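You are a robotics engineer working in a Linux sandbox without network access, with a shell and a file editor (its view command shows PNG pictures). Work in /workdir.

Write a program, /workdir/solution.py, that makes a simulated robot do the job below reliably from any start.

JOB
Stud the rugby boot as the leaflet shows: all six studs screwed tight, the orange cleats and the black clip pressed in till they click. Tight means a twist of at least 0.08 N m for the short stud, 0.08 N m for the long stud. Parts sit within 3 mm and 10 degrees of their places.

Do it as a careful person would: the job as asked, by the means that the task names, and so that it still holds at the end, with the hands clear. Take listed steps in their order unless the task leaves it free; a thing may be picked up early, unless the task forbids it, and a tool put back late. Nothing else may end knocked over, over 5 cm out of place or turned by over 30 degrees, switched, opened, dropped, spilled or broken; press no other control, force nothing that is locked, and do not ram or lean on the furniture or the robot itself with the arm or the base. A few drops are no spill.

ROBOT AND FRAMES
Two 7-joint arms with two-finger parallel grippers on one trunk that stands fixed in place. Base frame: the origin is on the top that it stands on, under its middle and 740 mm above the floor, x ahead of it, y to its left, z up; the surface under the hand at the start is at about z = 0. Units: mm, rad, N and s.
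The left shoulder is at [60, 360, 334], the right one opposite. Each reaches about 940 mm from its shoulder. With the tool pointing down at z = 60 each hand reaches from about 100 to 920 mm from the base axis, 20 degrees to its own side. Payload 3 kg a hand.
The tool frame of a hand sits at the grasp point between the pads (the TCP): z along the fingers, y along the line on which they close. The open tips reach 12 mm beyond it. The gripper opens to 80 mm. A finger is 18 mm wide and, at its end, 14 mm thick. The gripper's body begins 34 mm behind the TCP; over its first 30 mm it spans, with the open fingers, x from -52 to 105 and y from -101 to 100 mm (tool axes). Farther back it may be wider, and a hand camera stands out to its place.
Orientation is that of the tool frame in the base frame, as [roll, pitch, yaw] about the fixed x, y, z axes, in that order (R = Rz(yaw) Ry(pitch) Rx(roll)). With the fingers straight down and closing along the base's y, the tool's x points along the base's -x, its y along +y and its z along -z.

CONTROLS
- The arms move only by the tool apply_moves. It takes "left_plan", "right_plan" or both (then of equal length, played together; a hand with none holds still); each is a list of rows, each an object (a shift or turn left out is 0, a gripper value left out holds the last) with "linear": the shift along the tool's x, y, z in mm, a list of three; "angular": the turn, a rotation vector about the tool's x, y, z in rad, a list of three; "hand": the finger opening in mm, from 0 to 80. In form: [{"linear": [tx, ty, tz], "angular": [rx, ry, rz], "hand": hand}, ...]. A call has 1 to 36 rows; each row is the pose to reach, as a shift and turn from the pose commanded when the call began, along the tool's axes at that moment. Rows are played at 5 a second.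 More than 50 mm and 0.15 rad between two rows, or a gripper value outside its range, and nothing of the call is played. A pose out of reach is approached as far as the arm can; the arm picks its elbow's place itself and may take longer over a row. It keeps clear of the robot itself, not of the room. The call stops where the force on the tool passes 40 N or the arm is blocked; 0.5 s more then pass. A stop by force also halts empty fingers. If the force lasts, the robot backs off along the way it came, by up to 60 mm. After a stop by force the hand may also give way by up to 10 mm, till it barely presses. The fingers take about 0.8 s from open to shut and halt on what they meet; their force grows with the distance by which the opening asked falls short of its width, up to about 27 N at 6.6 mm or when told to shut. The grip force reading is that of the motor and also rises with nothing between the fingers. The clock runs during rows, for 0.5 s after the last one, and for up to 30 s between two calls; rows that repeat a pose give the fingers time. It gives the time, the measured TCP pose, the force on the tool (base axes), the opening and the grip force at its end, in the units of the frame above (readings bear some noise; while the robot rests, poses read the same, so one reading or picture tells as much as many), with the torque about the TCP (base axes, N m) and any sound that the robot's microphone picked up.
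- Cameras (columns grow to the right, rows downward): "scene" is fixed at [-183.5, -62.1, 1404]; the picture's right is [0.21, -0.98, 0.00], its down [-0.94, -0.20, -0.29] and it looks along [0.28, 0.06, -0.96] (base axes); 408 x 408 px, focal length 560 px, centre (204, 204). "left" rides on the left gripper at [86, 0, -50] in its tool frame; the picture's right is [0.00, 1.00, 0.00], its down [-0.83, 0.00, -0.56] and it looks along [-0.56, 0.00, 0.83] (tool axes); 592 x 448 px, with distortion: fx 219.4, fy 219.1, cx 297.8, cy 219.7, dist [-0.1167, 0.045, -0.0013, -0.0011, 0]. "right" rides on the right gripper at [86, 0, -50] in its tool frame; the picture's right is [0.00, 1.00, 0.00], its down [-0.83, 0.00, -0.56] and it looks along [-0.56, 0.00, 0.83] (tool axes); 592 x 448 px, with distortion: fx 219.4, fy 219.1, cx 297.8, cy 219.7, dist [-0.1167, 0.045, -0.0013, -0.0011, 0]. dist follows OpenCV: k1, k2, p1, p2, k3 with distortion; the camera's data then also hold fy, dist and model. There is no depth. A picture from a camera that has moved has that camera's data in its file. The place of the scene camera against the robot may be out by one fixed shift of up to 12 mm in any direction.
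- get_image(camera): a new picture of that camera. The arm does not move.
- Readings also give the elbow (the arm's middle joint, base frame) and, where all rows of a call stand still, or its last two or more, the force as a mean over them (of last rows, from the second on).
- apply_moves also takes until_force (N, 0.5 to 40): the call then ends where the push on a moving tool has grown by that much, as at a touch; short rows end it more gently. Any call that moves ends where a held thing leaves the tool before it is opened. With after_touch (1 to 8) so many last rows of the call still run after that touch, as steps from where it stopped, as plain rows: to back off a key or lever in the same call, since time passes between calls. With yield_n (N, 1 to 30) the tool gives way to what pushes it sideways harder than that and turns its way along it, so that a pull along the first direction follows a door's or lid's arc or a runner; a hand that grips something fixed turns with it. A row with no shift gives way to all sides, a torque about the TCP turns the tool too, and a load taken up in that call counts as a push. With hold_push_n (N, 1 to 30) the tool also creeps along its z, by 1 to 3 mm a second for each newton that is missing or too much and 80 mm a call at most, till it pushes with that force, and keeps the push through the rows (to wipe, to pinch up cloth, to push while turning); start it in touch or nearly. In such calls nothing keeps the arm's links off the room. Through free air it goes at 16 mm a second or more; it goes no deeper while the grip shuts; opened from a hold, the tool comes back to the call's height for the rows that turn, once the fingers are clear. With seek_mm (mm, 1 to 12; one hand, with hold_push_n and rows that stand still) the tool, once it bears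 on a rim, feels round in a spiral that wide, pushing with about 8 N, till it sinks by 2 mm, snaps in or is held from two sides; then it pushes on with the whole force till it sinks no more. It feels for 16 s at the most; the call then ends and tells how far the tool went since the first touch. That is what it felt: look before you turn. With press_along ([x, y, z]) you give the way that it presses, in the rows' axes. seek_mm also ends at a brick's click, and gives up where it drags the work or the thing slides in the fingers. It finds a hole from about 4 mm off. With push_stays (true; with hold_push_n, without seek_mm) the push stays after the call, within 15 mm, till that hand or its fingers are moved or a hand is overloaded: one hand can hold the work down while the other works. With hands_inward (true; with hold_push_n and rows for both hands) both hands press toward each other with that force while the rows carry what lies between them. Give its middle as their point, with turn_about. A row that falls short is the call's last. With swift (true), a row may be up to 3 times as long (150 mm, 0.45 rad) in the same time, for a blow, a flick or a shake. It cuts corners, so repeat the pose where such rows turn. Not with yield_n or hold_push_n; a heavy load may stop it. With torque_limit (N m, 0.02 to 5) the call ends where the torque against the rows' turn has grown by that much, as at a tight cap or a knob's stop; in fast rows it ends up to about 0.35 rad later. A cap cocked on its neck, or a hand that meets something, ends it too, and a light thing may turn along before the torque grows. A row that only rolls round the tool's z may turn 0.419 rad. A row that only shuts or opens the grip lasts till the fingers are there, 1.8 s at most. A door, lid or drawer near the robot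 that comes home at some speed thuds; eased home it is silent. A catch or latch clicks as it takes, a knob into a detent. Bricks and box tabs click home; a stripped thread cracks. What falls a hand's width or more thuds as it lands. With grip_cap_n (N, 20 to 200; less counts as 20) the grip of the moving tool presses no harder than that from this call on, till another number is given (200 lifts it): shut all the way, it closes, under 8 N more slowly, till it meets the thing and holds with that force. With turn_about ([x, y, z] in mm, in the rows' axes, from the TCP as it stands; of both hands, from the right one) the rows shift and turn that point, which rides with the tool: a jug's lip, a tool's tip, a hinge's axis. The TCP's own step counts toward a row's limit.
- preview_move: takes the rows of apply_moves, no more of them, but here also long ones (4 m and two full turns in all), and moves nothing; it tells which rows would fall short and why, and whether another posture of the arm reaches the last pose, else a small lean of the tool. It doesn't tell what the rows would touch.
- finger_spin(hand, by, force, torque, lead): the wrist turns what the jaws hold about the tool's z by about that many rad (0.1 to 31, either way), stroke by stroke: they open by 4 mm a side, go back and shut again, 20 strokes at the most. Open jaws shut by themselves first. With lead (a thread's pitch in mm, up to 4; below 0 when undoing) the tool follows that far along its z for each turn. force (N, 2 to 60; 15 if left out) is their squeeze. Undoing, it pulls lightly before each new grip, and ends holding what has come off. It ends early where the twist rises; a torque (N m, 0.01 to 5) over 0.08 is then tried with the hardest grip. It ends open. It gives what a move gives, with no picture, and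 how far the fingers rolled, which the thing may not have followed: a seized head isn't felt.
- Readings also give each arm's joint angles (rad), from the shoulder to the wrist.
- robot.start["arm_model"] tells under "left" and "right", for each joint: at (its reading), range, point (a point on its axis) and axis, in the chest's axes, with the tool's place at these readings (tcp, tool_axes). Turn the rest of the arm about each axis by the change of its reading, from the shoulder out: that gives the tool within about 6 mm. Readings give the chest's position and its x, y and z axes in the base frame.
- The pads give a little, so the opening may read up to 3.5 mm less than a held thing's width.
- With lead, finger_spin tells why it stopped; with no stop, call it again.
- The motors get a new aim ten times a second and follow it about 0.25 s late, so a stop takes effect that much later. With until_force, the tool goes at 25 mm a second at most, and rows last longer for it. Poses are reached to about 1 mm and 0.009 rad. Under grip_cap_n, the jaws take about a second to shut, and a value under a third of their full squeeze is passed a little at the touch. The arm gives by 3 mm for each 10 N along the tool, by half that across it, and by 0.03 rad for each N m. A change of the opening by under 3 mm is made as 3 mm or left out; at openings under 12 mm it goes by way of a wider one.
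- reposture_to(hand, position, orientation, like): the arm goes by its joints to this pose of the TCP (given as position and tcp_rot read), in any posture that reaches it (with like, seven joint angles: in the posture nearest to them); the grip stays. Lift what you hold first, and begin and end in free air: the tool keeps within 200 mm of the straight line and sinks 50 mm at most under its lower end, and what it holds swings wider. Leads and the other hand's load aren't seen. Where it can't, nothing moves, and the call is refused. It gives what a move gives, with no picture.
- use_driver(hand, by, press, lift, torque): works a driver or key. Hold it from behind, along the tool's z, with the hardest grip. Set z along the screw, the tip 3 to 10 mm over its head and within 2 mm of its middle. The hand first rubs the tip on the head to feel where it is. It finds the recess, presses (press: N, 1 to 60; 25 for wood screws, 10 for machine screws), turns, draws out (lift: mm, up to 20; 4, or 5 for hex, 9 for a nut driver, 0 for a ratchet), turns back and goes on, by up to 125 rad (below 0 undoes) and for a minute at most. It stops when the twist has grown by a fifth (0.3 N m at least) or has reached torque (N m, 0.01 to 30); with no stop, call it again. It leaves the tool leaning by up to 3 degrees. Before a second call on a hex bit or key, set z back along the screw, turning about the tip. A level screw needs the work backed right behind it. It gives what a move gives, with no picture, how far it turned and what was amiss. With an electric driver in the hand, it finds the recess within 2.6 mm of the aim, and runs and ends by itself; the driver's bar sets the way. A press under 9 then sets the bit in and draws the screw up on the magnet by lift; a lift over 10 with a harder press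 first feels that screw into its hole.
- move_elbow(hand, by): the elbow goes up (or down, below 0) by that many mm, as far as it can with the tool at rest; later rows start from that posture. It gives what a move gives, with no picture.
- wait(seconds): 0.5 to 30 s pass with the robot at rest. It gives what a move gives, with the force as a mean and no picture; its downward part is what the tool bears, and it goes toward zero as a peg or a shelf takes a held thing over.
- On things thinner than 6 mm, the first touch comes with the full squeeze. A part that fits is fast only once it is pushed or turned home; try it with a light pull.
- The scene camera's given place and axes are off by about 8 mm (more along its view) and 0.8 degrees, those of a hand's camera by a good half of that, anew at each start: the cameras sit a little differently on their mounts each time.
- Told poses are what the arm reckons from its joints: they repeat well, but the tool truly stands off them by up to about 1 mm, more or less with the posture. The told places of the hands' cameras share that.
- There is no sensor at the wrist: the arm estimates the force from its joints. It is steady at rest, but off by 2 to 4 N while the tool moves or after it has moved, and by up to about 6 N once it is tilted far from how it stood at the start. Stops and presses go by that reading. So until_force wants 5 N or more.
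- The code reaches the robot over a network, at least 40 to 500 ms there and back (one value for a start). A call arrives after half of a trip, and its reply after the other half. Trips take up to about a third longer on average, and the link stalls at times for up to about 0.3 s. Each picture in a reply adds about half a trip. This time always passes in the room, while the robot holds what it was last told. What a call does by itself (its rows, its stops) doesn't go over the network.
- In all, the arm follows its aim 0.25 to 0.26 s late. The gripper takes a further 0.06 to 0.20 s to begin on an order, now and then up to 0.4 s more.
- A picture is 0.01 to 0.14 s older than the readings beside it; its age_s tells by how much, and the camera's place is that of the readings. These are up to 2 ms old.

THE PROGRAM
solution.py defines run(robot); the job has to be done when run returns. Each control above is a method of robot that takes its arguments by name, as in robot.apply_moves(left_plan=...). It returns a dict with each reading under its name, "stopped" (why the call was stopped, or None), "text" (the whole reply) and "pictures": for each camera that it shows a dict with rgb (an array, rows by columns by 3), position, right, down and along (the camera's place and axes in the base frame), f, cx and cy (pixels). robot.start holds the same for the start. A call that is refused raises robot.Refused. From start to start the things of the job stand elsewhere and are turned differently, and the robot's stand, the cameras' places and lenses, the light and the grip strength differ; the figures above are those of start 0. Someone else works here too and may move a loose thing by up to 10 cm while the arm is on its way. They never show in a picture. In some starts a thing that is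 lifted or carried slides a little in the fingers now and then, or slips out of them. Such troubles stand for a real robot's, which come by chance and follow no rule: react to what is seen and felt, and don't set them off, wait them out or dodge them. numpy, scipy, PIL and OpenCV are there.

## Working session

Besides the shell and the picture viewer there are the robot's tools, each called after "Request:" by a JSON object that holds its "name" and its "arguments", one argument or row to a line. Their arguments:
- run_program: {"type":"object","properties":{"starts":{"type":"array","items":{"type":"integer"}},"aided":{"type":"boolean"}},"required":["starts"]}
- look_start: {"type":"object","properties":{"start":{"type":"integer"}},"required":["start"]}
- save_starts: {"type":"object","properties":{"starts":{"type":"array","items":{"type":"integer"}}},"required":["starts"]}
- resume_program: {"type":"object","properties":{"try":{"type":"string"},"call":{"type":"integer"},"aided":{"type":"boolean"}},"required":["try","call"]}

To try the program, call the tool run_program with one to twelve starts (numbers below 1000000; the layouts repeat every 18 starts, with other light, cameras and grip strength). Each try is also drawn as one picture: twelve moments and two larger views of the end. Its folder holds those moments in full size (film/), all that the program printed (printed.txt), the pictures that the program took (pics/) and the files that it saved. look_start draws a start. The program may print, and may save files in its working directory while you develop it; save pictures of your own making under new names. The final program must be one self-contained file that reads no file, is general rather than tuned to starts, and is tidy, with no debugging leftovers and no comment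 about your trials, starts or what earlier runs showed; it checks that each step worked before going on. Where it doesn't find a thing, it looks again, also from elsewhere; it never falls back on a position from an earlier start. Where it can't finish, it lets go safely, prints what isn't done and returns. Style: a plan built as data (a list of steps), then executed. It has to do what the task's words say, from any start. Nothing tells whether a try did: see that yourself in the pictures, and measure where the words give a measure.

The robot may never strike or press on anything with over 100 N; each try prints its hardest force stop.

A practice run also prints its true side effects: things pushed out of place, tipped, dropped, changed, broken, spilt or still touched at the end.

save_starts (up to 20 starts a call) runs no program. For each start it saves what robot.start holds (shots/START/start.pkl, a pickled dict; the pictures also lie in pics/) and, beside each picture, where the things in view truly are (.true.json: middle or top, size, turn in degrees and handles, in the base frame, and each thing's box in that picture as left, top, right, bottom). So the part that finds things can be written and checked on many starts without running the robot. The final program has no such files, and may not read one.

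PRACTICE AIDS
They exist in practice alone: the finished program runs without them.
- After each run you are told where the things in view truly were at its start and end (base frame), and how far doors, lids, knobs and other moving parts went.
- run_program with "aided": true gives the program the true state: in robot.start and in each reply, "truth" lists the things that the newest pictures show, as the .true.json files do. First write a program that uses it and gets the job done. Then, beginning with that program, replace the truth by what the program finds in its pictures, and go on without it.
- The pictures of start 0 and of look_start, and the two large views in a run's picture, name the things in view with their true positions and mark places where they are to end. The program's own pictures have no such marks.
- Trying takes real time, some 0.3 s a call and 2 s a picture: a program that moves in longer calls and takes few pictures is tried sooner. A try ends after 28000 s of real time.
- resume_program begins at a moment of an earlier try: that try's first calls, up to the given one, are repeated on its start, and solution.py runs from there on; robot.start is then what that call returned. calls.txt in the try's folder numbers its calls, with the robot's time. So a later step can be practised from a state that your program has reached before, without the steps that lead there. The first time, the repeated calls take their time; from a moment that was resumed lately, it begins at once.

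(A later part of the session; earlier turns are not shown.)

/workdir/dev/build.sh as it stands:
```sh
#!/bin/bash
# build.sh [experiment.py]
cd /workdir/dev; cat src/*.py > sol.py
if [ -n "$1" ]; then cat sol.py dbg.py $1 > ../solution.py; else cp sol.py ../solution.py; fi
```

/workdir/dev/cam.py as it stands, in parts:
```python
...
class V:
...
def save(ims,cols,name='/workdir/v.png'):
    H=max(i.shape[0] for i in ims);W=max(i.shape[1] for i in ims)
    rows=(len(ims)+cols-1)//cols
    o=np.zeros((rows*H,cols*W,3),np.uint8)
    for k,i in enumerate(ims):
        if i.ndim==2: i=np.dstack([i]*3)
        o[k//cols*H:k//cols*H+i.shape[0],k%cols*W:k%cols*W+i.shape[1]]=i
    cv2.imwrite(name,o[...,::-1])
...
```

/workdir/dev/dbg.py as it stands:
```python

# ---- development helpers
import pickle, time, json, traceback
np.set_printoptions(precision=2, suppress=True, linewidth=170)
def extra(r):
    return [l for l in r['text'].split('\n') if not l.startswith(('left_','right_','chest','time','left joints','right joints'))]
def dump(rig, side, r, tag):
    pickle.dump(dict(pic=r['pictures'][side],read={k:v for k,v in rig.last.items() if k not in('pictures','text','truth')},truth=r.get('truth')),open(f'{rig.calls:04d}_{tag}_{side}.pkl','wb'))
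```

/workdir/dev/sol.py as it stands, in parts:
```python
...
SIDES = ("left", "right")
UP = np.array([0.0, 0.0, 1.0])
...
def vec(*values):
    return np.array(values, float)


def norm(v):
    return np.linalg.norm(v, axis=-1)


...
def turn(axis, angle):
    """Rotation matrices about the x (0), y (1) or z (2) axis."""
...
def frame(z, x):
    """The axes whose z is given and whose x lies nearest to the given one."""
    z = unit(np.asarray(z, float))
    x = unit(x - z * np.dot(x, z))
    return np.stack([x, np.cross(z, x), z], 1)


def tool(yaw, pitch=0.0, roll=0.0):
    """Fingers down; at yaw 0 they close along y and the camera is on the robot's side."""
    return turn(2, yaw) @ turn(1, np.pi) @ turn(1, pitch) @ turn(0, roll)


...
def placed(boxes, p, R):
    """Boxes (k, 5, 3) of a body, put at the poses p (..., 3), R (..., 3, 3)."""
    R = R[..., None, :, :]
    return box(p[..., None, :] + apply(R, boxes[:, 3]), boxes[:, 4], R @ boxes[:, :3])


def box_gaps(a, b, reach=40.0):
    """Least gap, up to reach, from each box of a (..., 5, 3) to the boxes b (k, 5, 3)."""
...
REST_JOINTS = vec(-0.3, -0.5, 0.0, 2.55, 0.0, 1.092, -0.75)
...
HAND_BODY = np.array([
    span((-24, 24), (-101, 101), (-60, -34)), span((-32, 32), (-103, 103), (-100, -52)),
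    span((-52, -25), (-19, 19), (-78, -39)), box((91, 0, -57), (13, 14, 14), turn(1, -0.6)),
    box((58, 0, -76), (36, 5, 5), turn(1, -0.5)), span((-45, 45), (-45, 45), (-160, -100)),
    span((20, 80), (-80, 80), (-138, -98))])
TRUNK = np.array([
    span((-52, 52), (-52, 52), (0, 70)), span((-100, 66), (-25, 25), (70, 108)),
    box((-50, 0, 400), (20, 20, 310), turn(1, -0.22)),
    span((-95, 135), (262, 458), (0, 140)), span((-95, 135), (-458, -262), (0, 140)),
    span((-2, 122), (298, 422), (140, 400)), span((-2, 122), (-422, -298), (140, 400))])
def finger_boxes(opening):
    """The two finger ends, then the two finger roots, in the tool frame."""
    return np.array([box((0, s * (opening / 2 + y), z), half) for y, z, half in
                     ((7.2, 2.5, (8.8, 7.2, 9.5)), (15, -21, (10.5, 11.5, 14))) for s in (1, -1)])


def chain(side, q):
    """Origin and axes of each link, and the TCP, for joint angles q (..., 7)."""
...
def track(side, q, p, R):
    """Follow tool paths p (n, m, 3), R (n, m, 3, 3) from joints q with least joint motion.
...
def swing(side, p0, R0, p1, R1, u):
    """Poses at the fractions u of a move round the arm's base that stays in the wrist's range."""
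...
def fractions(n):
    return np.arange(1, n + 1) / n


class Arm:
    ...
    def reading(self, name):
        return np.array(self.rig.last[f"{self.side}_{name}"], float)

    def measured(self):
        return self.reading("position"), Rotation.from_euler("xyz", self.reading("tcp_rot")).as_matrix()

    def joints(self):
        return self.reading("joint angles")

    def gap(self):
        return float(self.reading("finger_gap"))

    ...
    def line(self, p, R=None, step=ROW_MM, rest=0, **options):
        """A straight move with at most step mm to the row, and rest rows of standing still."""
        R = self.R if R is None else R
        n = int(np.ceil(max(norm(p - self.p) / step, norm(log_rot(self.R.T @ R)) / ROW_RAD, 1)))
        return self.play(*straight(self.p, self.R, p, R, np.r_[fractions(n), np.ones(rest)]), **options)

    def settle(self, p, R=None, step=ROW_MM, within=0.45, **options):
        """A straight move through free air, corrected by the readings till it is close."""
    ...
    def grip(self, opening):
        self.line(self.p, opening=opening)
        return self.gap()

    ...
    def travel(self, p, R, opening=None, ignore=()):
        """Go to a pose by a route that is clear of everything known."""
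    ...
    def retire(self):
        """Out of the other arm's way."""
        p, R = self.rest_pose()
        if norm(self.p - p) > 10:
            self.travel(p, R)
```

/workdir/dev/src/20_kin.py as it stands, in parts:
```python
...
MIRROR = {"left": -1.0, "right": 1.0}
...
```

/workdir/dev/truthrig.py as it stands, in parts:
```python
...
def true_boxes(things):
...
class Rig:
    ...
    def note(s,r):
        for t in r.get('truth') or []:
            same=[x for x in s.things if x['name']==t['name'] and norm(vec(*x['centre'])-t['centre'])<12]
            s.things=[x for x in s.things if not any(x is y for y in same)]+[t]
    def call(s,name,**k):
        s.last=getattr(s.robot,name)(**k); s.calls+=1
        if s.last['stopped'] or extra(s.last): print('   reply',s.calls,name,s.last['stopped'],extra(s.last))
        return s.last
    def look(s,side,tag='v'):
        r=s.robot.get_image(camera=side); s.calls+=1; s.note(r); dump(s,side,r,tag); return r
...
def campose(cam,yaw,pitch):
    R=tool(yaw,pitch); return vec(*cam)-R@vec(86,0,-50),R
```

View /workdir/v.png

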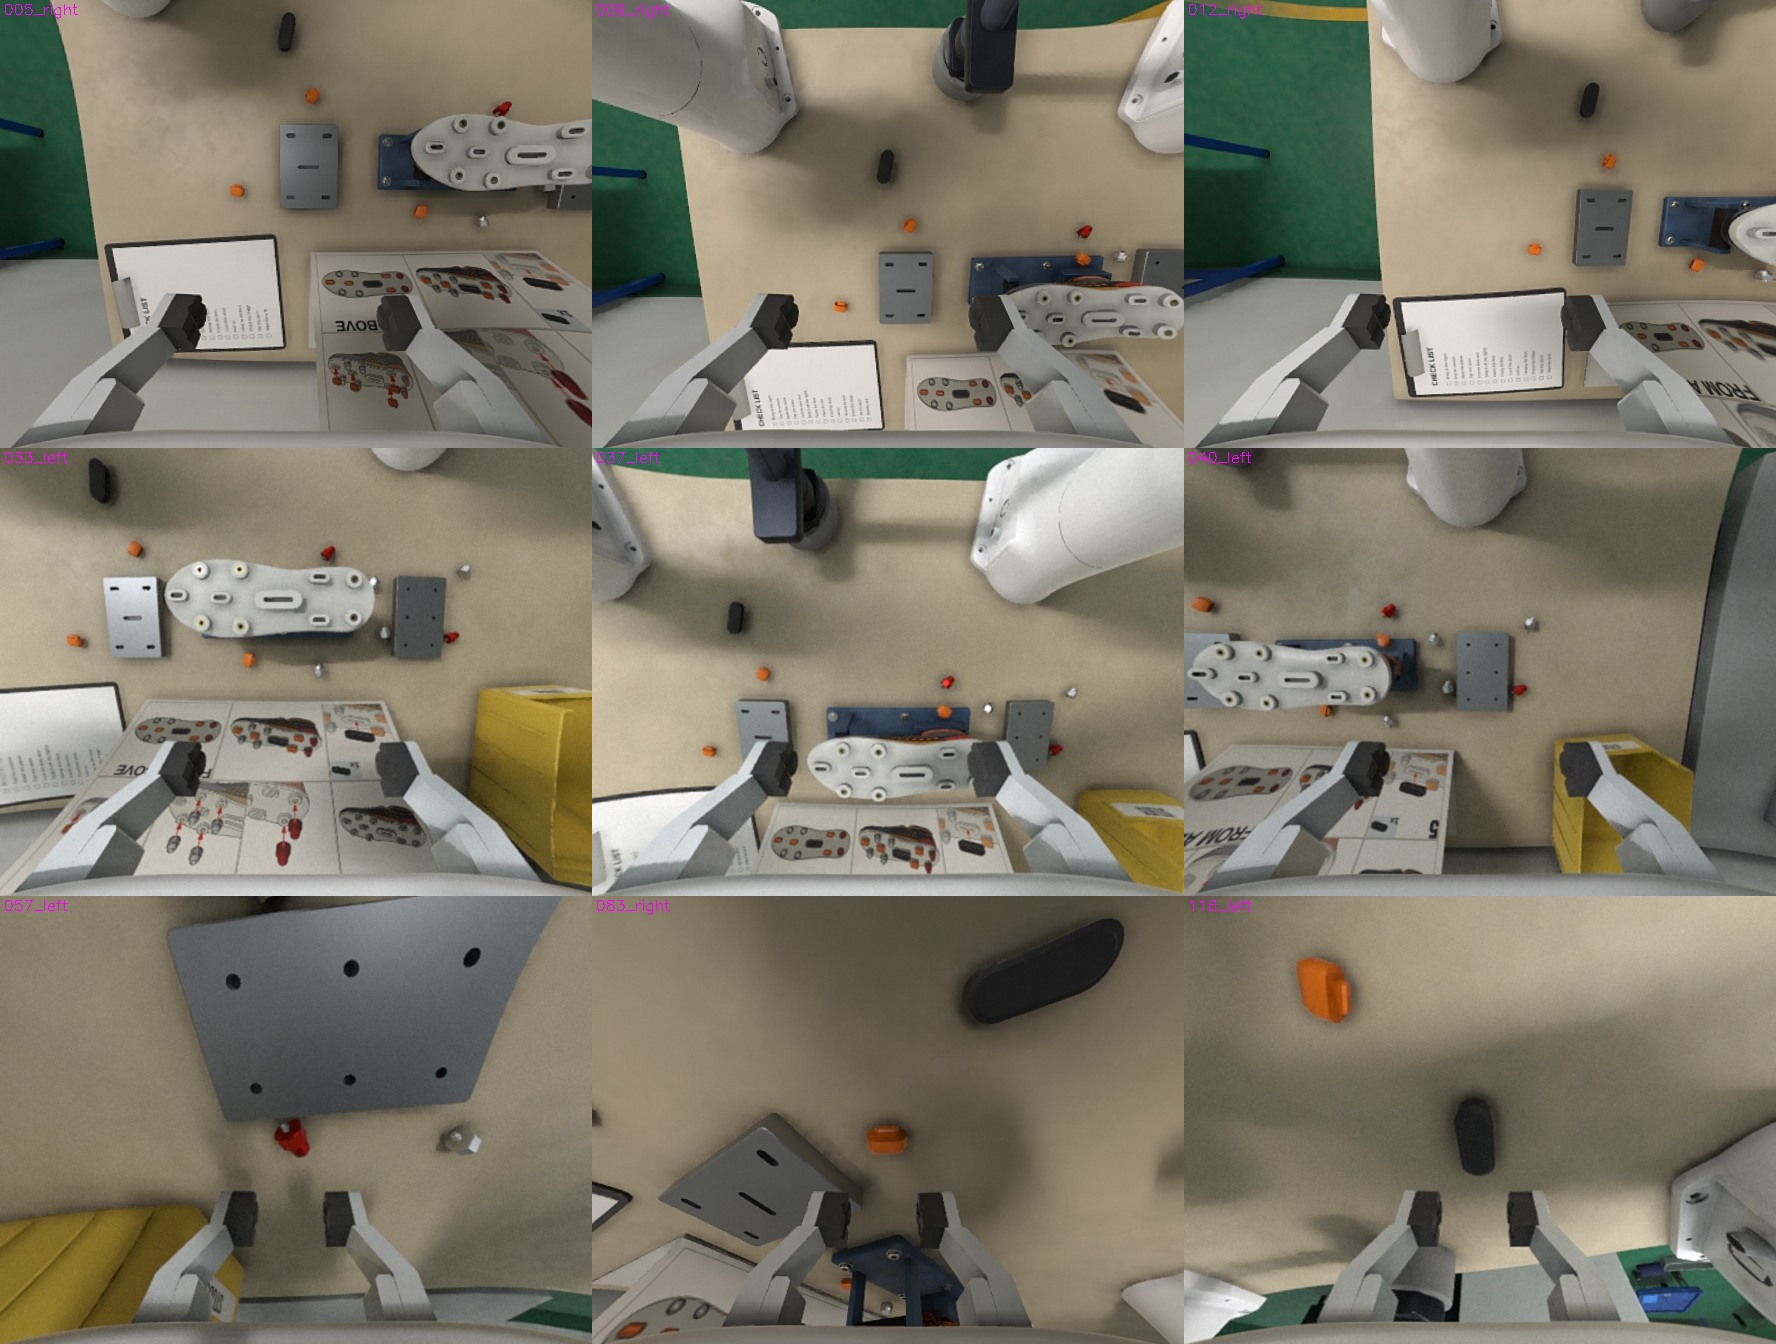

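```bash
cd /workdir; cat > dev/layouts.py <<'EOF'
import json,glob,numpy as np
def things(n):
    out=[]
    for f in sorted(glob.glob(f'/workdir/shots/{n}/pics/*.true.json')+glob.glob(f'/workdir/shots/{n}/*.true.json')):
        d=json.load(open(f)); d=d if isinstance(d,list) else d.get('things',d)
        for t in d:
            if not any(x['name']==t['name'] and np.linalg.norm(np.array(x['centre'])-t['centre'])<3 for x in out): out.append(t)
    return out
if __name__=='__main__':
    for n in range(18):
        T=things(n)
        print(n,' '.join(f"{t['name'].replace('grip ','').replace('rugby ','').replace('shank ','').replace(' stud','')}({t['centre'][0]:.0f},{t['centre'][1]:.0f};{t['yaw']+90:.0f})" for t in T if t['name'] not in('parts bin','clipboard')), sum(t['name'].split()[-1] in('stud','cleat','clip') for t in T))
EOF
python3 dev/layouts.py; ls shots/0 shots/0/pics
```

```text
0 long(292,281;14) long(199,110;74) short(185,-90;-47) short(157,136;256) short(387,39;49) short(378,0;52) cleat(120,50;262) cleat(352,-148;170) cleat(328,102;-19) cleat(343,-101;184) clip(50,-191;241) leaflet(521,-29;-1) boot(256,-50;0) cleat holder(266,-290;0) 11
1 long(364,65;-80) long(419,65;212) short(239,213;143) short(311,235;-56) short(181,102;149) short(437,-188;163) cleat(139,-170;45) cleat(210,-184;143) cleat(383,-201;237) clip(411,-40;-7) leaflet(567,-104;0) stud holder(305,147;-7) cleat holder(316,-340;0) 10
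2 long(237,224;75) long(443,-47;235) short(330,101;225) short(264,8;71) short(498,129;-9) short(457,132;230) cleat(475,-94;7) cleat(284,-55;130) cleat(190,-147;249) cleat(240,68;-8) clip(464,55;-83) leaflet(623,-50;0) stud holder(366,185;0) boot(356,-50;0) 11
3 long(426,345;151) long(263,373;223) short(475,56;9) short(250,184;-43) short(268,23;-88) short(493,188;7) cleat(212,60;242) cleat(229,-62;-62) cleat(410,-297;243) cleat(485,-127;261) clip(472,1;-68) leaflet(623,50;0) boot(356,50;0) cleat holder(366,-190;0) 11
4 long(269,46;211) long(245,-13;148) short(278,239;-26) short(474,89;-4) short(440,12;-33) short(387,306;63) cleat(477,-216;-46) cleat(266,-201;142) cleat(449,-39;-52) cleat(174,-70;239) clip(237,-86;120) leaflet(619,-25;-1) stud holder(366,185;0) cleat holder(366,-290;0) 11
5 long(264,409;248) long(278,247;149) short(227,194;220) short(467,402;41) short(356,304;-17) short(442,48;76) cleat(439,247;100) cleat(214,90;27) cleat(318,-20;36) cleat(450,-20;59) clip(121,-148;-42) leaflet(600,116;-5) boot(356,150;0) cleat holder(366,-90;0) stud holder(366,385;0) 11
6 long(222,165;-68) long(446,-15;20) short(246,-27;-78) short(494,133;-56) short(407,407;-19) short(434,57;241) cleat(170,-134;222) cleat(473,-103;155) cleat(343,-307;112) cleat(335,-110;255) clip(416,-73;177) leaflet(623,50;0) stud holder(366,285;0) boot(356,50;0) 11
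7 long(397,448;-67) long(266,232;-43) short(287,462;-37) short(455,221;17) short(393,328;11) short(312,307;160) cleat(314,226;-31) cleat(253,-85;237) cleat(403,-207;168) cleat(438,104;74) clip(158,-125;258) leaflet(605,124;0) boot(356,150;0) stud holder(366,385;0) 11
8 long(182,-85;126) long(389,174;67) short(209,288;47) short(187,201;55) short(214,-6;55) short(246,143;268) cleat(178,-144;237) cleat(420,-151;246) cleat(393,-105;-80) cleat(402,11;125) clip(376,-391;102) leaflet(573,0;0) boot(306,0;0) stud holder(316,235;0) 11
9 long(391,340;208) long(223,323;192) short(389,7;95) short(183,51;261) short(455,259;123) short(222,151;243) cleat(390,-50;-74) cleat(441,-116;131) cleat(119,-217;186) cleat(194,-91;-12) clip(179,-14;74) leaflet(573,0;0) stud holder(316,235;0) boot(306,0;0) 11
10 long(253,276;74) long(237,323;19) short(410,456;44) short(501,309;209) short(393,313;240) short(460,44;-47) cleat(447,260;-37) cleat(181,-172;191) cleat(205,68;245) cleat(193,-16;18) clip(181,124;141) leaflet(623,150;0) boot(356,150;0) stud holder(349,367;8) cleat holder(366,-90;0) 11
11 long(222,-22;90) long(266,233;-5) short(498,276;-76) short(439,2;137) short(284,164;-8) short(474,87;266) cleat(157,-131;-56) cleat(382,-299;-20) cleat(275,-64;83) cleat(488,-41;61) clip(153,-55;67) leaflet(623,50;0) boot(356,50;0) stud holder(366,285;0) 11
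12 long(438,-64;136) long(306,359;97) short(244,125;20) short(246,191;-15) short(367,393;168) short(427,142;-63) cleat(407,-222;-26) cleat(399,-143;95) cleat(284,26;-55) cleat(360,-328;-5) clip(222,-83;-24) stud holder(366,285;0) leaflet(615,18;2) boot(356,50;0) 11
13 long(264,3;-89) long(436,41;240) short(259,146;213) short(447,138;-79) short(222,290;17) short(465,363;129) cleat(480,-71;89) cleat(218,-175;31) cleat(291,-257;247) cleat(509,-195;-77) clip(489,68;-27) leaflet(623,50;0) 11
14 long(500,91;221) long(381,119;87) short(425,306;166) short(234,220;-76) short(324,302;248) short(286,264;-3) cleat(447,-32;76) cleat(479,-111;-6) cleat(299,-21;-40) cleat(484,-280;61) clip(257,-190;262) leaflet(623,-50;0) boot(356,-50;0) 11
15 long(158,5;245) long(391,111;-22) short(231,317;145) short(181,247;220) short(272,151;131) short(378,190;150) cleat(141,-138;20) cleat(323,-157;65) cleat(311,-357;73) cleat(143,-82;71) clip(355,27;233) leaflet(520,6;0) boot(256,0;0) cleat holder(266,-240;0) stud holder(266,235;0) 11
16 long(225,115;252) long(274,290;267) short(266,-9;-31) short(407,406;-27) short(482,238;70) short(298,198;185) cleat(426,92;149) cleat(259,-182;75) cleat(287,109;15) cleat(472,-77;118) clip(196,-26;261) leaflet(616,51;-1) boot(356,50;0) stud holder(366,285;0) cleat holder(366,-190;0) 11
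17 long(469,93;-57) long(277,333;120) short(427,194;36) short(228,244;236) short(220,29;238) short(435,317;52) cleat(179,-126;100) cleat(215,78;92) cleat(271,78;267) cleat(270,-26;235) clip(451,-187;49) leaflet(604,-7;2) boot(356,0;0) cleat holder(366,-240;0) 11
shots/0:
pics
start.pkl

shots/0/pics:
000_left.json
000_left.png
000_left.true.json
000_right.json
000_right.png
000_right.true.json
000_scene.json
000_scene.png
000_scene.true.json
```

```bash
cd /workdir/dev; cat > offl.py <<'EOF'
# offline world from saved truth
import sys; sys.path.insert(0,'/workdir/dev')
exec(open('/workdir/dev/sol.py').read()); exec(open('/workdir/dev/dbg.py').read()); exec(open('/workdir/dev/truthrig.py').read())
from layouts import things as _things
BOOTS={1:(306,-100),4:(356,-50),13:(356,50)}
def layout(n):
    T=_things(n); names=[t['name'] for t in T]
    if 'rugby boot' not in names: T.append(dict(name='rugby boot',centre=[*BOOTS[n],79],size=[248,88,95],yaw=-90))
    B=vec(*[t for t in T if t['name']=='rugby boot'][0]['centre'])
    for name,off,size,z in (('stud holder',(10,235),(84,132,16),8),('cleat holder',(10,-240),(92,132,16),8),('parts bin',(245,445),(150,235,125),63),('clipboard',(245,-445),(320,230,18),9)):
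        if name not in names: T.append(dict(name=name,centre=[B[0]+off[0],B[1]+off[1],z],size=size,yaw=-90))
    return T
EOF
./build.sh; python3 - <<'EOF'
exec(open('/workdir/dev/offl.py').read())
for n in (0,4,7):
    for t in _things(n):
        if t['name'] in('clipboard','parts bin','stud holder','cleat holder','rugby boot','leaflet'): print(n,t)
tot=0;ok=0
for n in range(18):
    T=layout(n); s=''
    for t in T:
        if t['name'] in('long stud','short stud','grip cleat'):
            d=np.radians(t['yaw']+90); f=vec(np.cos(d),np.sin(d),0)
            seat=vec(*t['centre'])+f*(t['size'][2]/2-6); p=seat+f*10; p[2]=14.5; R=tool(d+np.pi)
            obs=np.vstack([TRUNK,true_boxes([x for x in T if x is not t])])
            g=box_gaps(placed(np.vstack([finger_boxes(12 if 'stud' in t['name'] else 22),HAND_BODY]),p,R),obs[np.arange(len(obs))!=len(TRUNK)]).min()
            r=''
            for side in SIDES:
                at,ax=chain(side,REST_JOINTS)
                q,room=track(side,REST_JOINTS,*[x[None] for x in swing(side,at[6],ax[6],p,R,fractions(12))])
                if room[0]>0.05: r+=side[0]
            tot+=1; ok+= g>4 and r!=''
            if g>4 and r: s+=f" {t['name'][:5]}({t['centre'][0]:.0f},{t['centre'][1]:.0f}){r}"
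    print(n,s)
print(ok,tot)
EOF
```

```text
0 {'name': 'leaflet', 'centre': [521.0, -29.0, 133.0], 'size': [420.0, 193.0, 265.0], 'yaw': -91.0, 'tilt': 0, 'foot_top_z': [0.0, 265.0], 'box': [-501, -130, 231, 185]}
0 {'name': 'rugby boot', 'centre': [256.0, -50.0, 79.0], 'size': [245.0, 87.0, 95.0], 'yaw': -90.0, 'tilt': 0, 'foot_top_z': [31.0, 127.0]}
0 {'name': 'parts bin', 'centre': [501.0, 395.0, 63.0], 'size': [150.0, 235.0, 125.0], 'yaw': -87.0, 'tilt': 0, 'foot_top_z': [0.0, 125.0], 'handles': [[387.0, 389.0, 65.0]], 'box': [285, -61, 436, 173]}
0 {'name': 'cleat holder', 'centre': [266.0, -290.0, 8.0], 'size': [92.0, 132.0, 16.0], 'yaw': -90.0, 'tilt': 0, 'foot_top_z': [0.0, 16.0], 'box': [-831, -608, -517, -335]}
4 {'name': 'parts bin', 'centre': [601.0, 395.0, 63.0], 'size': [150.0, 235.0, 125.0], 'yaw': -87.0, 'tilt': 0, 'foot_top_z': [0.0, 125.0], 'handles': [[487.0, 389.0, 65.0]], 'box': [333, 89, 466, 239]}
4 {'name': 'leaflet', 'centre': [619.0, -25.0, 133.0], 'size': [420.0, 193.0, 265.0], 'yaw': -91.0, 'tilt': 0, 'foot_top_z': [0.0, 265.0], 'box': [-179, 85, 273, 290]}
4 {'name': 'stud holder', 'centre': [366.0, 185.0, 8.0], 'size': [84.0, 132.0, 16.0], 'yaw': -90.0, 'tilt': 0, 'foot_top_z': [0.0, 16.0], 'box': [220, -87, 290, 56]}
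4 {'name': 'cleat holder', 'centre': [366.0, -290.0, 8.0], 'size': [92.0, 132.0, 16.0], 'yaw': -90.0, 'tilt': 0, 'foot_top_z': [0.0, 16.0], 'box': [-753, -497, -13, 42]}
7 {'name': 'leaflet', 'centre': [605.0, 124.0, 133.0], 'size': [420.0, 193.0, 265.0], 'yaw': -90.0, 'tilt': 0, 'foot_top_z': [0.0, 265.0], 'box': [-110, 196, 226, 361]}
7 {'name': 'rugby boot', 'centre': [356.0, 150.0, 79.0], 'size': [245.0, 87.0, 95.0], 'yaw': -90.0, 'tilt': 0, 'foot_top_z': [31.0, 127.0], 'box': [-68, 107, 148, 175]}
7 {'name': 'stud holder', 'centre': [366.0, 385.0, 8.0], 'size': [84.0, 132.0, 16.0], 'yaw': -90.0, 'tilt': 0, 'foot_top_z': [0.0, 16.0], 'box': [187, 100, 244, 170]}
7 {'name': 'parts bin', 'centre': [601.0, 595.0, 63.0], 'size': [150.0, 235.0, 125.0], 'yaw': -87.0, 'tilt': 0, 'foot_top_z': [0.0, 125.0], 'handles': [[487.0, 589.0, 65.0]], 'box': [281, 188, 363, 300]}
0 
1  short(311,235)r
2  long (237,224)r
3  grip (410,-297)r
4  long (245,-13)l grip (174,-70)lr
5  long (264,409)r short(227,194)r
6  grip (343,-307)l
7  grip (253,-85)r grip (403,-207)lr
8 
9  long (391,340)lr
10  grip (205,68)r
11  grip (157,-131)l grip (382,-299)lr
12  long (306,359)r short(367,393)l grip (360,-328)lr
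13  short(222,290)r grip (218,-175)l grip (291,-257)l
14  short(425,306)lr short(234,220)r short(324,302)r short(286,264)r
15  grip (311,-357)l
16  long (274,290)r grip (259,-182)l
17  grip (179,-126)l
28 179
```

```bash
cd /workdir/dev; cat > e_hand.py <<'EOF'
PLACES=dict(heel0=(19.6,94.1,121.4),heel1=(-22.1,96.4,118.6),fore0=(30.8,-29.7,125.5),slot0=(23.1,57.1,119.9),slot2=(-1.1,-51.7,125.5),clip=(1.7,11.8,123.9))
def st(a): return f"{a.side} p={a.measured()[0]} gap={a.gap()} f={a.reading('finger_force')} F={a.reading('contact_force')} t={a.rig.last['time']}"
def near(rig,name,xy): return min((t for t in rig.things if t['name']==name),key=lambda t:norm(vec(*t['centre'])[:2]-xy))
def pinch(rig,A,t):
    d=np.radians(t['yaw']+90); f=vec(np.cos(d),np.sin(d),0); stud='stud' in t['name']
    seat=vec(*t['centre'])+f*(t['size'][2]/2-6); p=seat+f*10.5; p[2]=14.5; R=tool(d+np.pi)
    A.grip(14 if stud else 24)
    A.travel(p+UP*40,R,ignore=[t]); rig.look(A.side,'above')
    A.settle(p,step=20); rig.look(A.side,'down'); print('down',st(A))
    A.line(A.p,opening=0); print('shut',st(A)); rig.look(A.side,'shut')
    A.line(A.p+UP*40,step=20); print('up',st(A)); rig.look(A.side,'up'); A.laden=True
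def handover(rig,A,B,stud):
    s=MIRROR[A.side]; RA=frame((0,s*.707,-.707),vec(0,-s*.707,-.707)); H=vec(330,0,300)
    A.travel(H,RA); A.settle(H,RA)
    seat=H+RA@vec(-10.5,0,6.5 if stud else 8.5)
    RB=frame(RA[:,0],RA[:,2])@turn(2,s*(np.pi/6 if stud else np.pi/2))
    pB=seat-RB[:,2]*13.5
    B.grip(26 if stud else 20)
    B.travel(pB-RB[:,2]*50,RB); rig.look(B.side,'pre'); rig.look(A.side,'pre')
    B.settle(pB,step=15); print('in',st(A),st(B),B.joints()); rig.look(B.side,'in'); rig.look(A.side,'in')
    B.line(B.p,opening=0); print('B shut',st(A),st(B))
    A.grip(20 if stud else 28); A.laden=False; print('A open',st(A),st(B)); rig.look(B.side,'got')
    B.line(B.p-RB[:,2]*30,step=15); rig.look(A.side,'got'); B.line(B.p-RB[:,2]*30); B.laden=True
    A.retire()
def run(robot):
    rig=Rig(robot); L,Rr=rig.arms['left'],rig.arms['right']
    L.retire(); Rr.travel(*campose((300,-110,370),0,0.45)); rig.look('right'); Rr.retire()
    Bt=vec(*near(rig,'rugby boot',vec(0,0))['centre'])*vec(1,1,0)
    t=near(rig,'long stud',vec(245,-13)); pinch(rig,L,t); handover(rig,L,Rr,True)
    P=Bt+PLACES['heel1']; R=tool(0.0)
    Rr.travel(P+UP*50,R); Rr.settle(P+UP*(13.5+6+3),step=15); rig.look('right','over'); print('over',st(Rr))
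    r=Rr.line(Rr.p,rest=3,hold_push_n=8,seek_mm=4); print('seek',st(Rr),Rr.p-P); rig.look('right','seek')
    for i in range(3):
        r=Rr.call('finger_spin',hand='right',by=20,force=20,torque=0.12,lead=1.0); print('spin',st(Rr),Rr.p-P,Rr.joints()); r=rig.look('right','spun')
        print([x for x in r['truth'] if x['name']=='long stud'])
    Rr.line(Rr.p+UP*50); Rr.laden=False; rig.look('right','done'); Rr.retire()
    t=near(rig,'grip cleat',vec(174,-70)); pinch(rig,Rr,t); handover(rig,Rr,L,False)
    P=Bt+PLACES['slot2']; R=tool(-np.pi/2)
    L.travel(P+UP*50,R); L.settle(P+UP*(13.5+6+3),step=15); rig.look('left','over'); print('over',st(L))
    r=L.line(L.p,rest=3,hold_push_n=20,seek_mm=4); print('seek',st(L),L.p-P); rig.look('left','seek')
    L.grip(22); L.line(L.p+UP*50); r=rig.look('left','done'); print([x for x in r['truth'] if x['name']=='grip cleat'])
EOF
cat truthrig.py e_hand.py > e.py; ./build.sh e.py
```

```text
(no output)
```

Request:
{"name": "run_program", "arguments": {
  "starts": [4],
  "aided": true
}}

```text
start 4: the program crashed; ended at 38 s after 36 calls; force stops 0; side effects: bt long is still touched; picture: runs/008_start4/film.png
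truly, at the start (base frame, mm): long stud middle [269.0, 46.0, 8.0], turned 121.0 degrees; long stud middle [245.0, -13.0, 8.0], turned 58.0 degrees; short stud middle [278.0, 239.0, 8.0], turned -116.0 degrees; short stud middle [474.0, 89.0, 8.0], turned -94.0 degrees; short stud middle [440.0, 12.0, 8.0], turned -123.0 degrees; short stud middle [387.0, 306.0, 8.0], turned -27.0 degrees; grip cleat middle [477.0, -216.0, 6.0], turned -136.0 degrees; grip cleat middle [266.0, -201.0, 6.0], turned 52.0 degrees; grip cleat middle [449.0, -39.0, 6.0], turned -142.0 degrees; grip cleat middle [174.0, -70.0, 6.0], turned 149.0 degrees; shank clip middle [237.0, -86.0, 8.0], turned 30.0 degrees; parts bin middle [601.0, 395.0, 63.0], turned -87.0 degrees; leaflet middle [619.0, -25.0, 133.0], turned -91.0 degrees; stud holder middle [366.0, 185.0, 8.0], turned -90.0 degrees; cleat holder middle [366.0, -290.0, 8.0], turned -90.0 degrees
truly, at the end (base frame, mm): long stud middle [269.0, 46.0, 8.0], turned 121.0 degrees; long stud middle [330.0, -60.0, 350.0], turned 0.0 degrees; short stud middle [278.0, 239.0, 8.0], turned -116.0 degrees; short stud middle [474.0, 89.0, 8.0], turned -94.0 degrees; short stud middle [440.0, 12.0, 8.0], turned -123.0 degrees; short stud middle [387.0, 306.0, 8.0], turned -27.0 degrees; grip cleat middle [477.0, -216.0, 6.0], turned -136.0 degrees; grip cleat middle [266.0, -201.0, 6.0], turned 52.0 degrees; grip cleat middle [449.0, -39.0, 6.0], turned -142.0 degrees; grip cleat middle [174.0, -70.0, 6.0], turned 149.0 degrees; shank clip middle [237.0, -86.0, 8.0], turned 30.0 degrees; rugby boot middle [356.0, -50.0, 79.0], turned -90.0 degrees; parts bin middle [601.0, 395.0, 63.0], turned -87.0 degrees; leaflet middle [619.0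, -25.0, 133.0], turned -91.0 degrees; cleat holder middle [366.0, -290.0, 8.0], turned -90.0 degrees; stud holder middle [366.0, 185.0, 8.0], turned -90.0 degrees
down left p=[230.1  -3.7  14.5] gap=13.6 f=0.0 F=[ 1.9 -1.3  1.7] t=14.9
shut left p=[230.   -3.6  14.5] gap=3.3 f=27.3 F=[ 1.8 -1.2  1.3] t=16.2
up left p=[230.2  -3.4  54.1] gap=3.3 f=26.6 F=[ 2.3 -0.2  0. ] t=17.5
in left p=[330.1  -0.  299.7] gap=3.3 f=27.1 F=[ 0.8 -3.8 -0.3] t=29.2 right p=[330.2 -21.8 312.2] gap=25.5 f=0.1 F=[1.  2.1 3.3] t=29.2 [ 1.37 -0.58 -0.53  2.82  0.77  0.32 -1.94]
B shut left p=[330.3   0.1 299.7] gap=3.3 f=27.2 F=[ 1.4 -3.3 -0.2] t=30.8 right p=[330.  -22.  312.1] gap=14.7 f=26.9 F=[0.1 1.7 3.7] t=30.8
A open left p=[330.3   0.1 299.7] gap=20.2 f=0.1 F=[ 0.5 -3.9 -0.3] t=32.0 right p=[330.1 -21.9 312.1] gap=14.7 f=26.9 F=[0.9 2.  3.5] t=32.0
Traceback (most recent call last):
  File "solution.py", line 449, in run
    Rr.travel(P+UP*50,R); Rr.settle(P+UP*(13.5+6+3),step=15); rig.look('right','over'); print('over',st(Rr))
    ~~~~~~~~~^^^^^^^^^^^
  File "solution.py", line 366, in travel
    raise Trouble(f"no clear route for the {self.side} hand to {np.round(p)}")
<run_path>.Trouble: no clear route for the right hand to [334.  46. 169.]
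```

```bash
cd /workdir; ls runs/008_start4/pics | grep png | tr '\n' ' '; cat runs/008_start4/calls.txt | cut -c1-150 | tail -22; python3 - <<'EOF'
import sys; sys.path.insert(0,'/workdir/dev')
from cam import *
fs=sorted(glob.glob('/workdir/runs/008_start4/*.pkl'))[1:]
ims=[]
for f in fs:
    v=V(f); im=cv2.resize(v.rgb[200:400,198:398],None,fx=2.2,fy=2.2,interpolation=cv2.INTER_CUBIC); cv2.putText(im,f.split('/')[-1],(3,14),0,0.5,(255,0,255),1); ims.append(im)
save(ims,4)
EOF
```

```text
000_left.png 000_right.png 000_scene.png 005_right.png 013_left.png 015_left.png 017_left.png 019_left.png 028_right.png 029_left.png 031_right.png 032_left.png 035_right.png 038_left.png 15 16.4 s get_image
16 17.5 s apply_moves
17 17.7 s get_image
18 18.0 s preview_move
19 21.0 s apply_moves
20 22.1 s apply_moves
21 23.5 s apply_moves
22 23.7 s preview_move
23 27.3 s apply_moves
24 27.4 s get_image
25 27.7 s get_image
26 29.2 s apply_moves
27 29.4 s get_image
28 29.6 s get_image
29 30.8 s apply_moves
30 32.0 s apply_moves
31 32.2 s get_image
32 33.5 s apply_moves
33 33.6 s get_image
34 34.6 s apply_moves
35 34.8 s preview_move
36 38.2 s apply_moves
```

View /workdir/v.png

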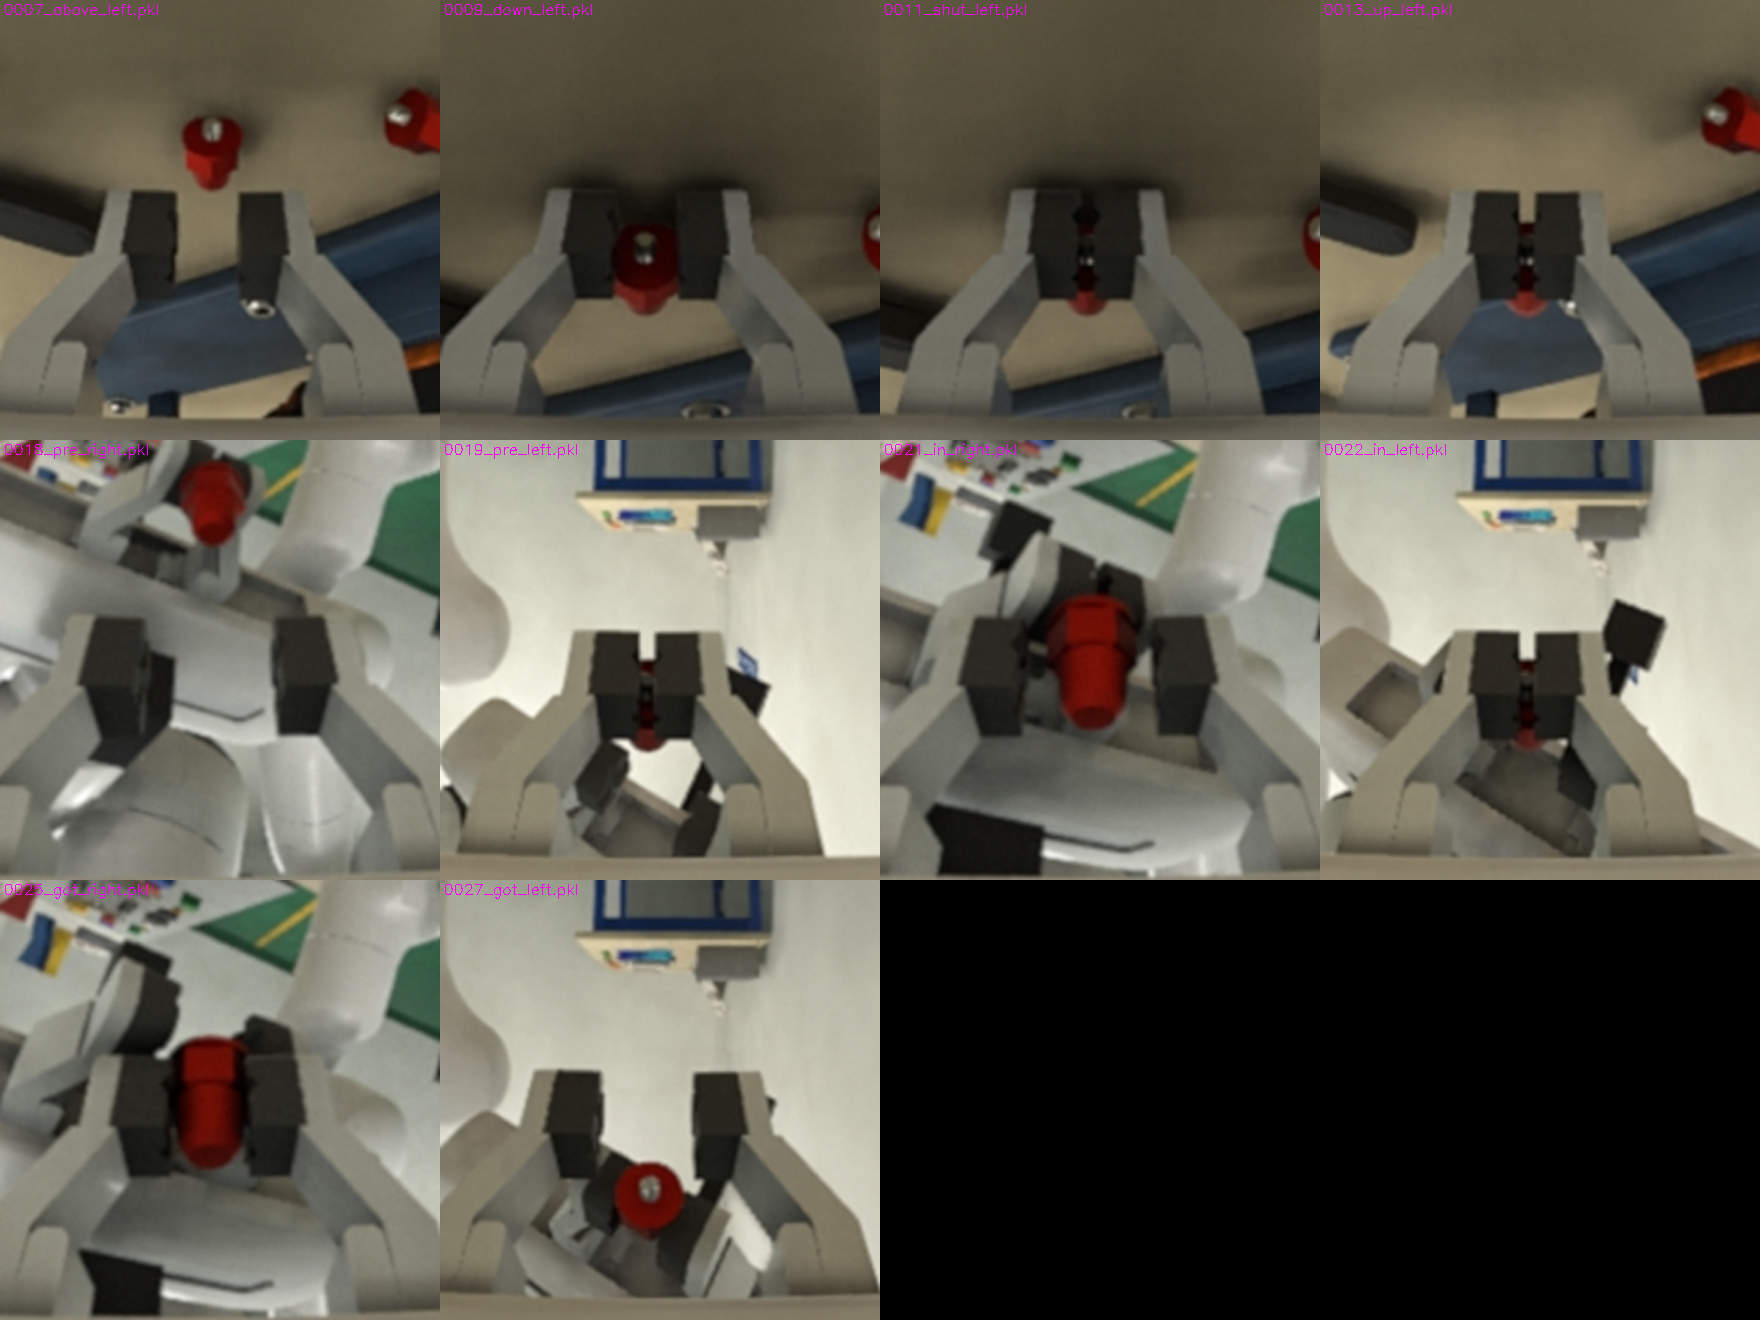

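```bash
cd /workdir/dev; python3 - <<'EOF'
s=open('truthrig.py').read()
s=s.replace("        for t in r.get('truth') or []:\n","        for t in r.get('truth') or []:\n            if t['name'].split()[-1] in('stud','cleat','clip') and t['centre'][2]>25: continue\n")
open('truthrig.py','w').write(s)
s=open('e_hand.py').read()
a=s.index("    L.retire(); Rr.travel"); b=s.index("    P=Bt+PLACES['heel1']")
s=s[:a]+"""    rig.things=[t for t in pickle.loads(TH) if abs(t['centre'][0]-245)>1]; Rr.laden=True; Rr.opening=0
    Bt=vec(*near(rig,'rugby boot',vec(0,0))['centre'])*vec(1,1,0)
"""+s[b:]
import pickle
exec(open('/workdir/dev/offl.py').read())
open('e_hand2.py','w').write('TH='+repr(pickle.dumps(layout(4)))+'\n'+s)
EOF
cat truthrig.py e_hand2.py > e.py; ./build.sh e.py
```

```text
(no output)
```

Request:
{"name": "resume_program", "arguments": {
  "try": "008_start4",
  "call": 36,
  "aided": true
}}

```text
start 4: the program crashed; ended at 227 s after 20 calls; force stops 0; side effects: none; picture: runs/009_start4/film.png
truly, at the start (base frame, mm): long stud middle [269.0, 46.0, 8.0], turned 121.0 degrees; long stud middle [245.0, -13.0, 8.0], turned 58.0 degrees; short stud middle [278.0, 239.0, 8.0], turned -116.0 degrees; short stud middle [474.0, 89.0, 8.0], turned -94.0 degrees; short stud middle [440.0, 12.0, 8.0], turned -123.0 degrees; short stud middle [387.0, 306.0, 8.0], turned -27.0 degrees; grip cleat middle [477.0, -216.0, 6.0], turned -136.0 degrees; grip cleat middle [266.0, -201.0, 6.0], turned 52.0 degrees; grip cleat middle [449.0, -39.0, 6.0], turned -142.0 degrees; grip cleat middle [174.0, -70.0, 6.0], turned 149.0 degrees; shank clip middle [237.0, -86.0, 8.0], turned 30.0 degrees; parts bin middle [601.0, 395.0, 63.0],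 turned -87.0 degrees; leaflet middle [619.0, -25.0, 133.0], turned -91.0 degrees; stud holder middle [366.0, 185.0, 8.0], turned -90.0 degrees; cleat holder middle [366.0, -290.0, 8.0], turned -90.0 degrees
truly, at the end (base frame, mm): long stud middle [269.0, 46.0, 8.0], turned 121.0 degrees; long stud middle [336.0, 45.0, 127.0], turned -125.0 degrees; short stud middle [278.0, 239.0, 8.0], turned -116.0 degrees; short stud middle [474.0, 89.0, 8.0], turned -94.0 degrees; short stud middle [440.0, 12.0, 8.0], turned -123.0 degrees; short stud middle [387.0, 306.0, 8.0], turned -27.0 degrees; grip cleat middle [477.0, -216.0, 6.0], turned -136.0 degrees; grip cleat middle [266.0, -201.0, 6.0], turned 52.0 degrees; grip cleat middle [449.0, -39.0, 6.0], turned -142.0 degrees; grip cleat middle [174.0, -70.0, 6.0], turned 149.0 degrees; shank clip middle [237.0, -86.0, 8.0], turned 30.0 degrees; parts bin middle [601.0, 395.0, 63.0], turned -87.0 degrees; clipboard middle [601.0, -495.0, 9.0], turned -176.0 degrees; cleat holder middle [366.0, -290.0, 8.0], turned -90.0 degrees; stud holder middle [366.0, 185.0, 8.0], turned -90.0 degrees
 p=[331.   45.1 136.1] gap=14.7 f=27.0 F=[3.4 2.6 8.8] t=63.6 [-2.9 -1.3 17.5]
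   reply 9 finger_spin None ['fingers rolled: 19.548', 'strokes: 7']
spin right p=[334.6  45.6 134.8] gap=25.1 f=0.0 F=[0.6 0.5 0.8] t=131.2 [ 0.7 -0.8 16.2] [ 0.74  0.18  0.22  2.44 -0.08  0.53  1.78]
[{'name': 'long stud', 'centre': [269.0, 46.0, 8.0], 'size': [18.0, 16.0, 27.0], 'yaw': 121.0, 'tilt': 90, 'foot_top_z': [0.0, 16.0]}, {'name': 'long stud', 'centre': [336.0, 45.0, 130.0], 'size': [18.0, 16.0, 27.0], 'yaw': -163.0, 'tilt': 0, 'foot_top_z': [116.0, 143.0]}]
   reply 11 finger_spin the twist at the wrist rose to the torque asked for ['fingers rolled: 18.012', 'strokes: 8', 'stopped: the twist at the wrist rose to the torque asked for']
spin right p=[336.3  45.6 133.2] gap=25.1 f=0.1 F=[0.3 0.  1.5] t=208.9 [ 2.4 -0.8 14.6] [ 0.52  0.2   0.44  2.43 -0.17  0.53  0.09]
[{'name': 'long stud', 'centre': [269.0, 46.0, 8.0], 'size': [18.0, 16.0, 27.0], 'yaw': 121.0, 'tilt': 90, 'foot_top_z': [0.0, 16.0]}, {'name': 'long stud', 'centre': [336.0, 45.0, 127.0], 'size': [18.0, 16.0, 27.0], 'yaw': -123.0, 'tilt': 0, 'foot_top_z': [114.0, 141.0]}]
   reply 13 finger_spin the twist at the wrist rose to the torque asked for ['fingers rolled: 0.035', 'strokes: 2', 'stopped: the twist at the wrist rose to the torque asked for']
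spin right p=[336.4  46.5 133. ] gap=25.1 f=0.1 F=[ 0.  -0.3  0.4] t=220.4 [ 2.5  0.1 14.4] [ 0.53  0.2   0.43  2.43 -0.17  0.53  0.15]
[{'name': 'long stud', 'centre': [269.0, 46.0, 8.0], 'size': [18.0, 16.0, 27.0], 'yaw': 121.0, 'tilt': 90, 'foot_top_z': [0.0, 16.0]}, {'name': 'long stud', 'centre': [336.0, 45.0, 127.0], 'size': [18.0, 16.0, 27.0], 'yaw': -125.0, 'tilt': 0, 'foot_top_z': [114.0, 141.0]}]
Traceback (most recent call last):
  File "solution.py", line 456, in run
    t=near(rig,'grip cleat',vec(174,-70)); pinch(rig,Rr,t); handover(rig,Rr,L,False)
                                           ~~~~~^^^^^^^^^^
  File "solution.py", line 428, in pinch
    A.travel(p+UP*40,R,ignore=[t]); rig.look(A.side,'above')
    ~~~~~~~~^^^^^^^^^^^^^^^^^^^^^^
  File "solution.py", line 366, in travel
    raise Trouble(f"no clear route for the {self.side} hand to {np.round(p)}")
<run_path>.Trouble: no clear route for the right hand to [167. -82.  54.]
```

```bash
cd /workdir; head -8 runs/009_start4/printed.txt | cut -c1-300; cat runs/009_start4/calls.txt | cut -c1-150 | tail -22; python3 - <<'EOF'
import sys; sys.path.insert(0,'/workdir/dev')
from cam import *
fs=sorted(glob.glob('/workdir/runs/009_start4/*.pkl'))
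ims=[]
for f in fs:
    v=V(f); im=cv2.resize(v.rgb[180:400,188:408],None,fx=2.6,fy=2.6,interpolation=cv2.INTER_CUBIC); cv2.putText(im,f.split('/')[-1],(3,14),0,0.5,(255,0,255),1); ims.append(im)
save(ims,3)
EOF
```

```text
over right p=[333.8  45.2 140.7] gap=14.7 f=27.1 F=[ 0.1 -0.9  0.7] t=46.1
   reply 7 apply_moves None ['the right tool went since the first touch: [-2.9, -0.6, -2.4]']
seek right p=[331.   45.1 136.1] gap=14.7 f=27.0 F=[3.4 2.6 8.8] t=63.6 [-2.9 -1.3 17.5]
   reply 9 finger_spin None ['fingers rolled: 19.548', 'strokes: 7']
spin right p=[334.6  45.6 134.8] gap=25.1 f=0.0 F=[0.6 0.5 0.8] t=131.2 [ 0.7 -0.8 16.2] [ 0.74  0.18  0.22  2.44 -0.08  0.53  1.78]
[{'name': 'long stud', 'centre': [269.0, 46.0, 8.0], 'size': [18.0, 16.0, 27.0], 'yaw': 121.0, 'tilt': 90, 'foot_top_z': [0.0, 16.0]}, {'name': 'long stud', 'centre': [336.0, 45.0, 130.0], 'size': [18.0, 16.0, 27.0], 'yaw': -163.0, 'tilt': 0, 'foot_top_z': [116.0, 143.0]}]
   reply 11 finger_spin the twist at the wrist rose to the torque asked for ['fingers rolled: 18.012', 'strokes: 8', 'stopped: the twist at the wrist rose to the torque asked for']
spin right p=[336.3  45.6 133.2] gap=25.1 f=0.1 F=[0.3 0.  1.5] t=208.9 [ 2.4 -0.8 14.6] [ 0.52  0.2   0.44  2.43 -0.17  0.53  0.09]
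35 34.8 s preview_move
36 38.2 s apply_moves
37 38.4 s preview_move
38 42.5 s apply_moves
39 43.5 s apply_moves
40 44.4 s apply_moves
41 45.2 s apply_moves
42 46.1 s apply_moves
43 46.2 s get_image
44 63.6 s apply_moves
45 63.7 s get_image
46 131.2 s finger_spin
47 131.5 s get_image
48 208.9 s finger_spin
49 209.1 s get_image
50 220.4 s finger_spin
51 220.6 s get_image
52 221.8 s apply_moves
53 221.9 s get_image
54 222.2 s preview_move
55 225.9 s apply_moves
56 226.7 s apply_moves
```

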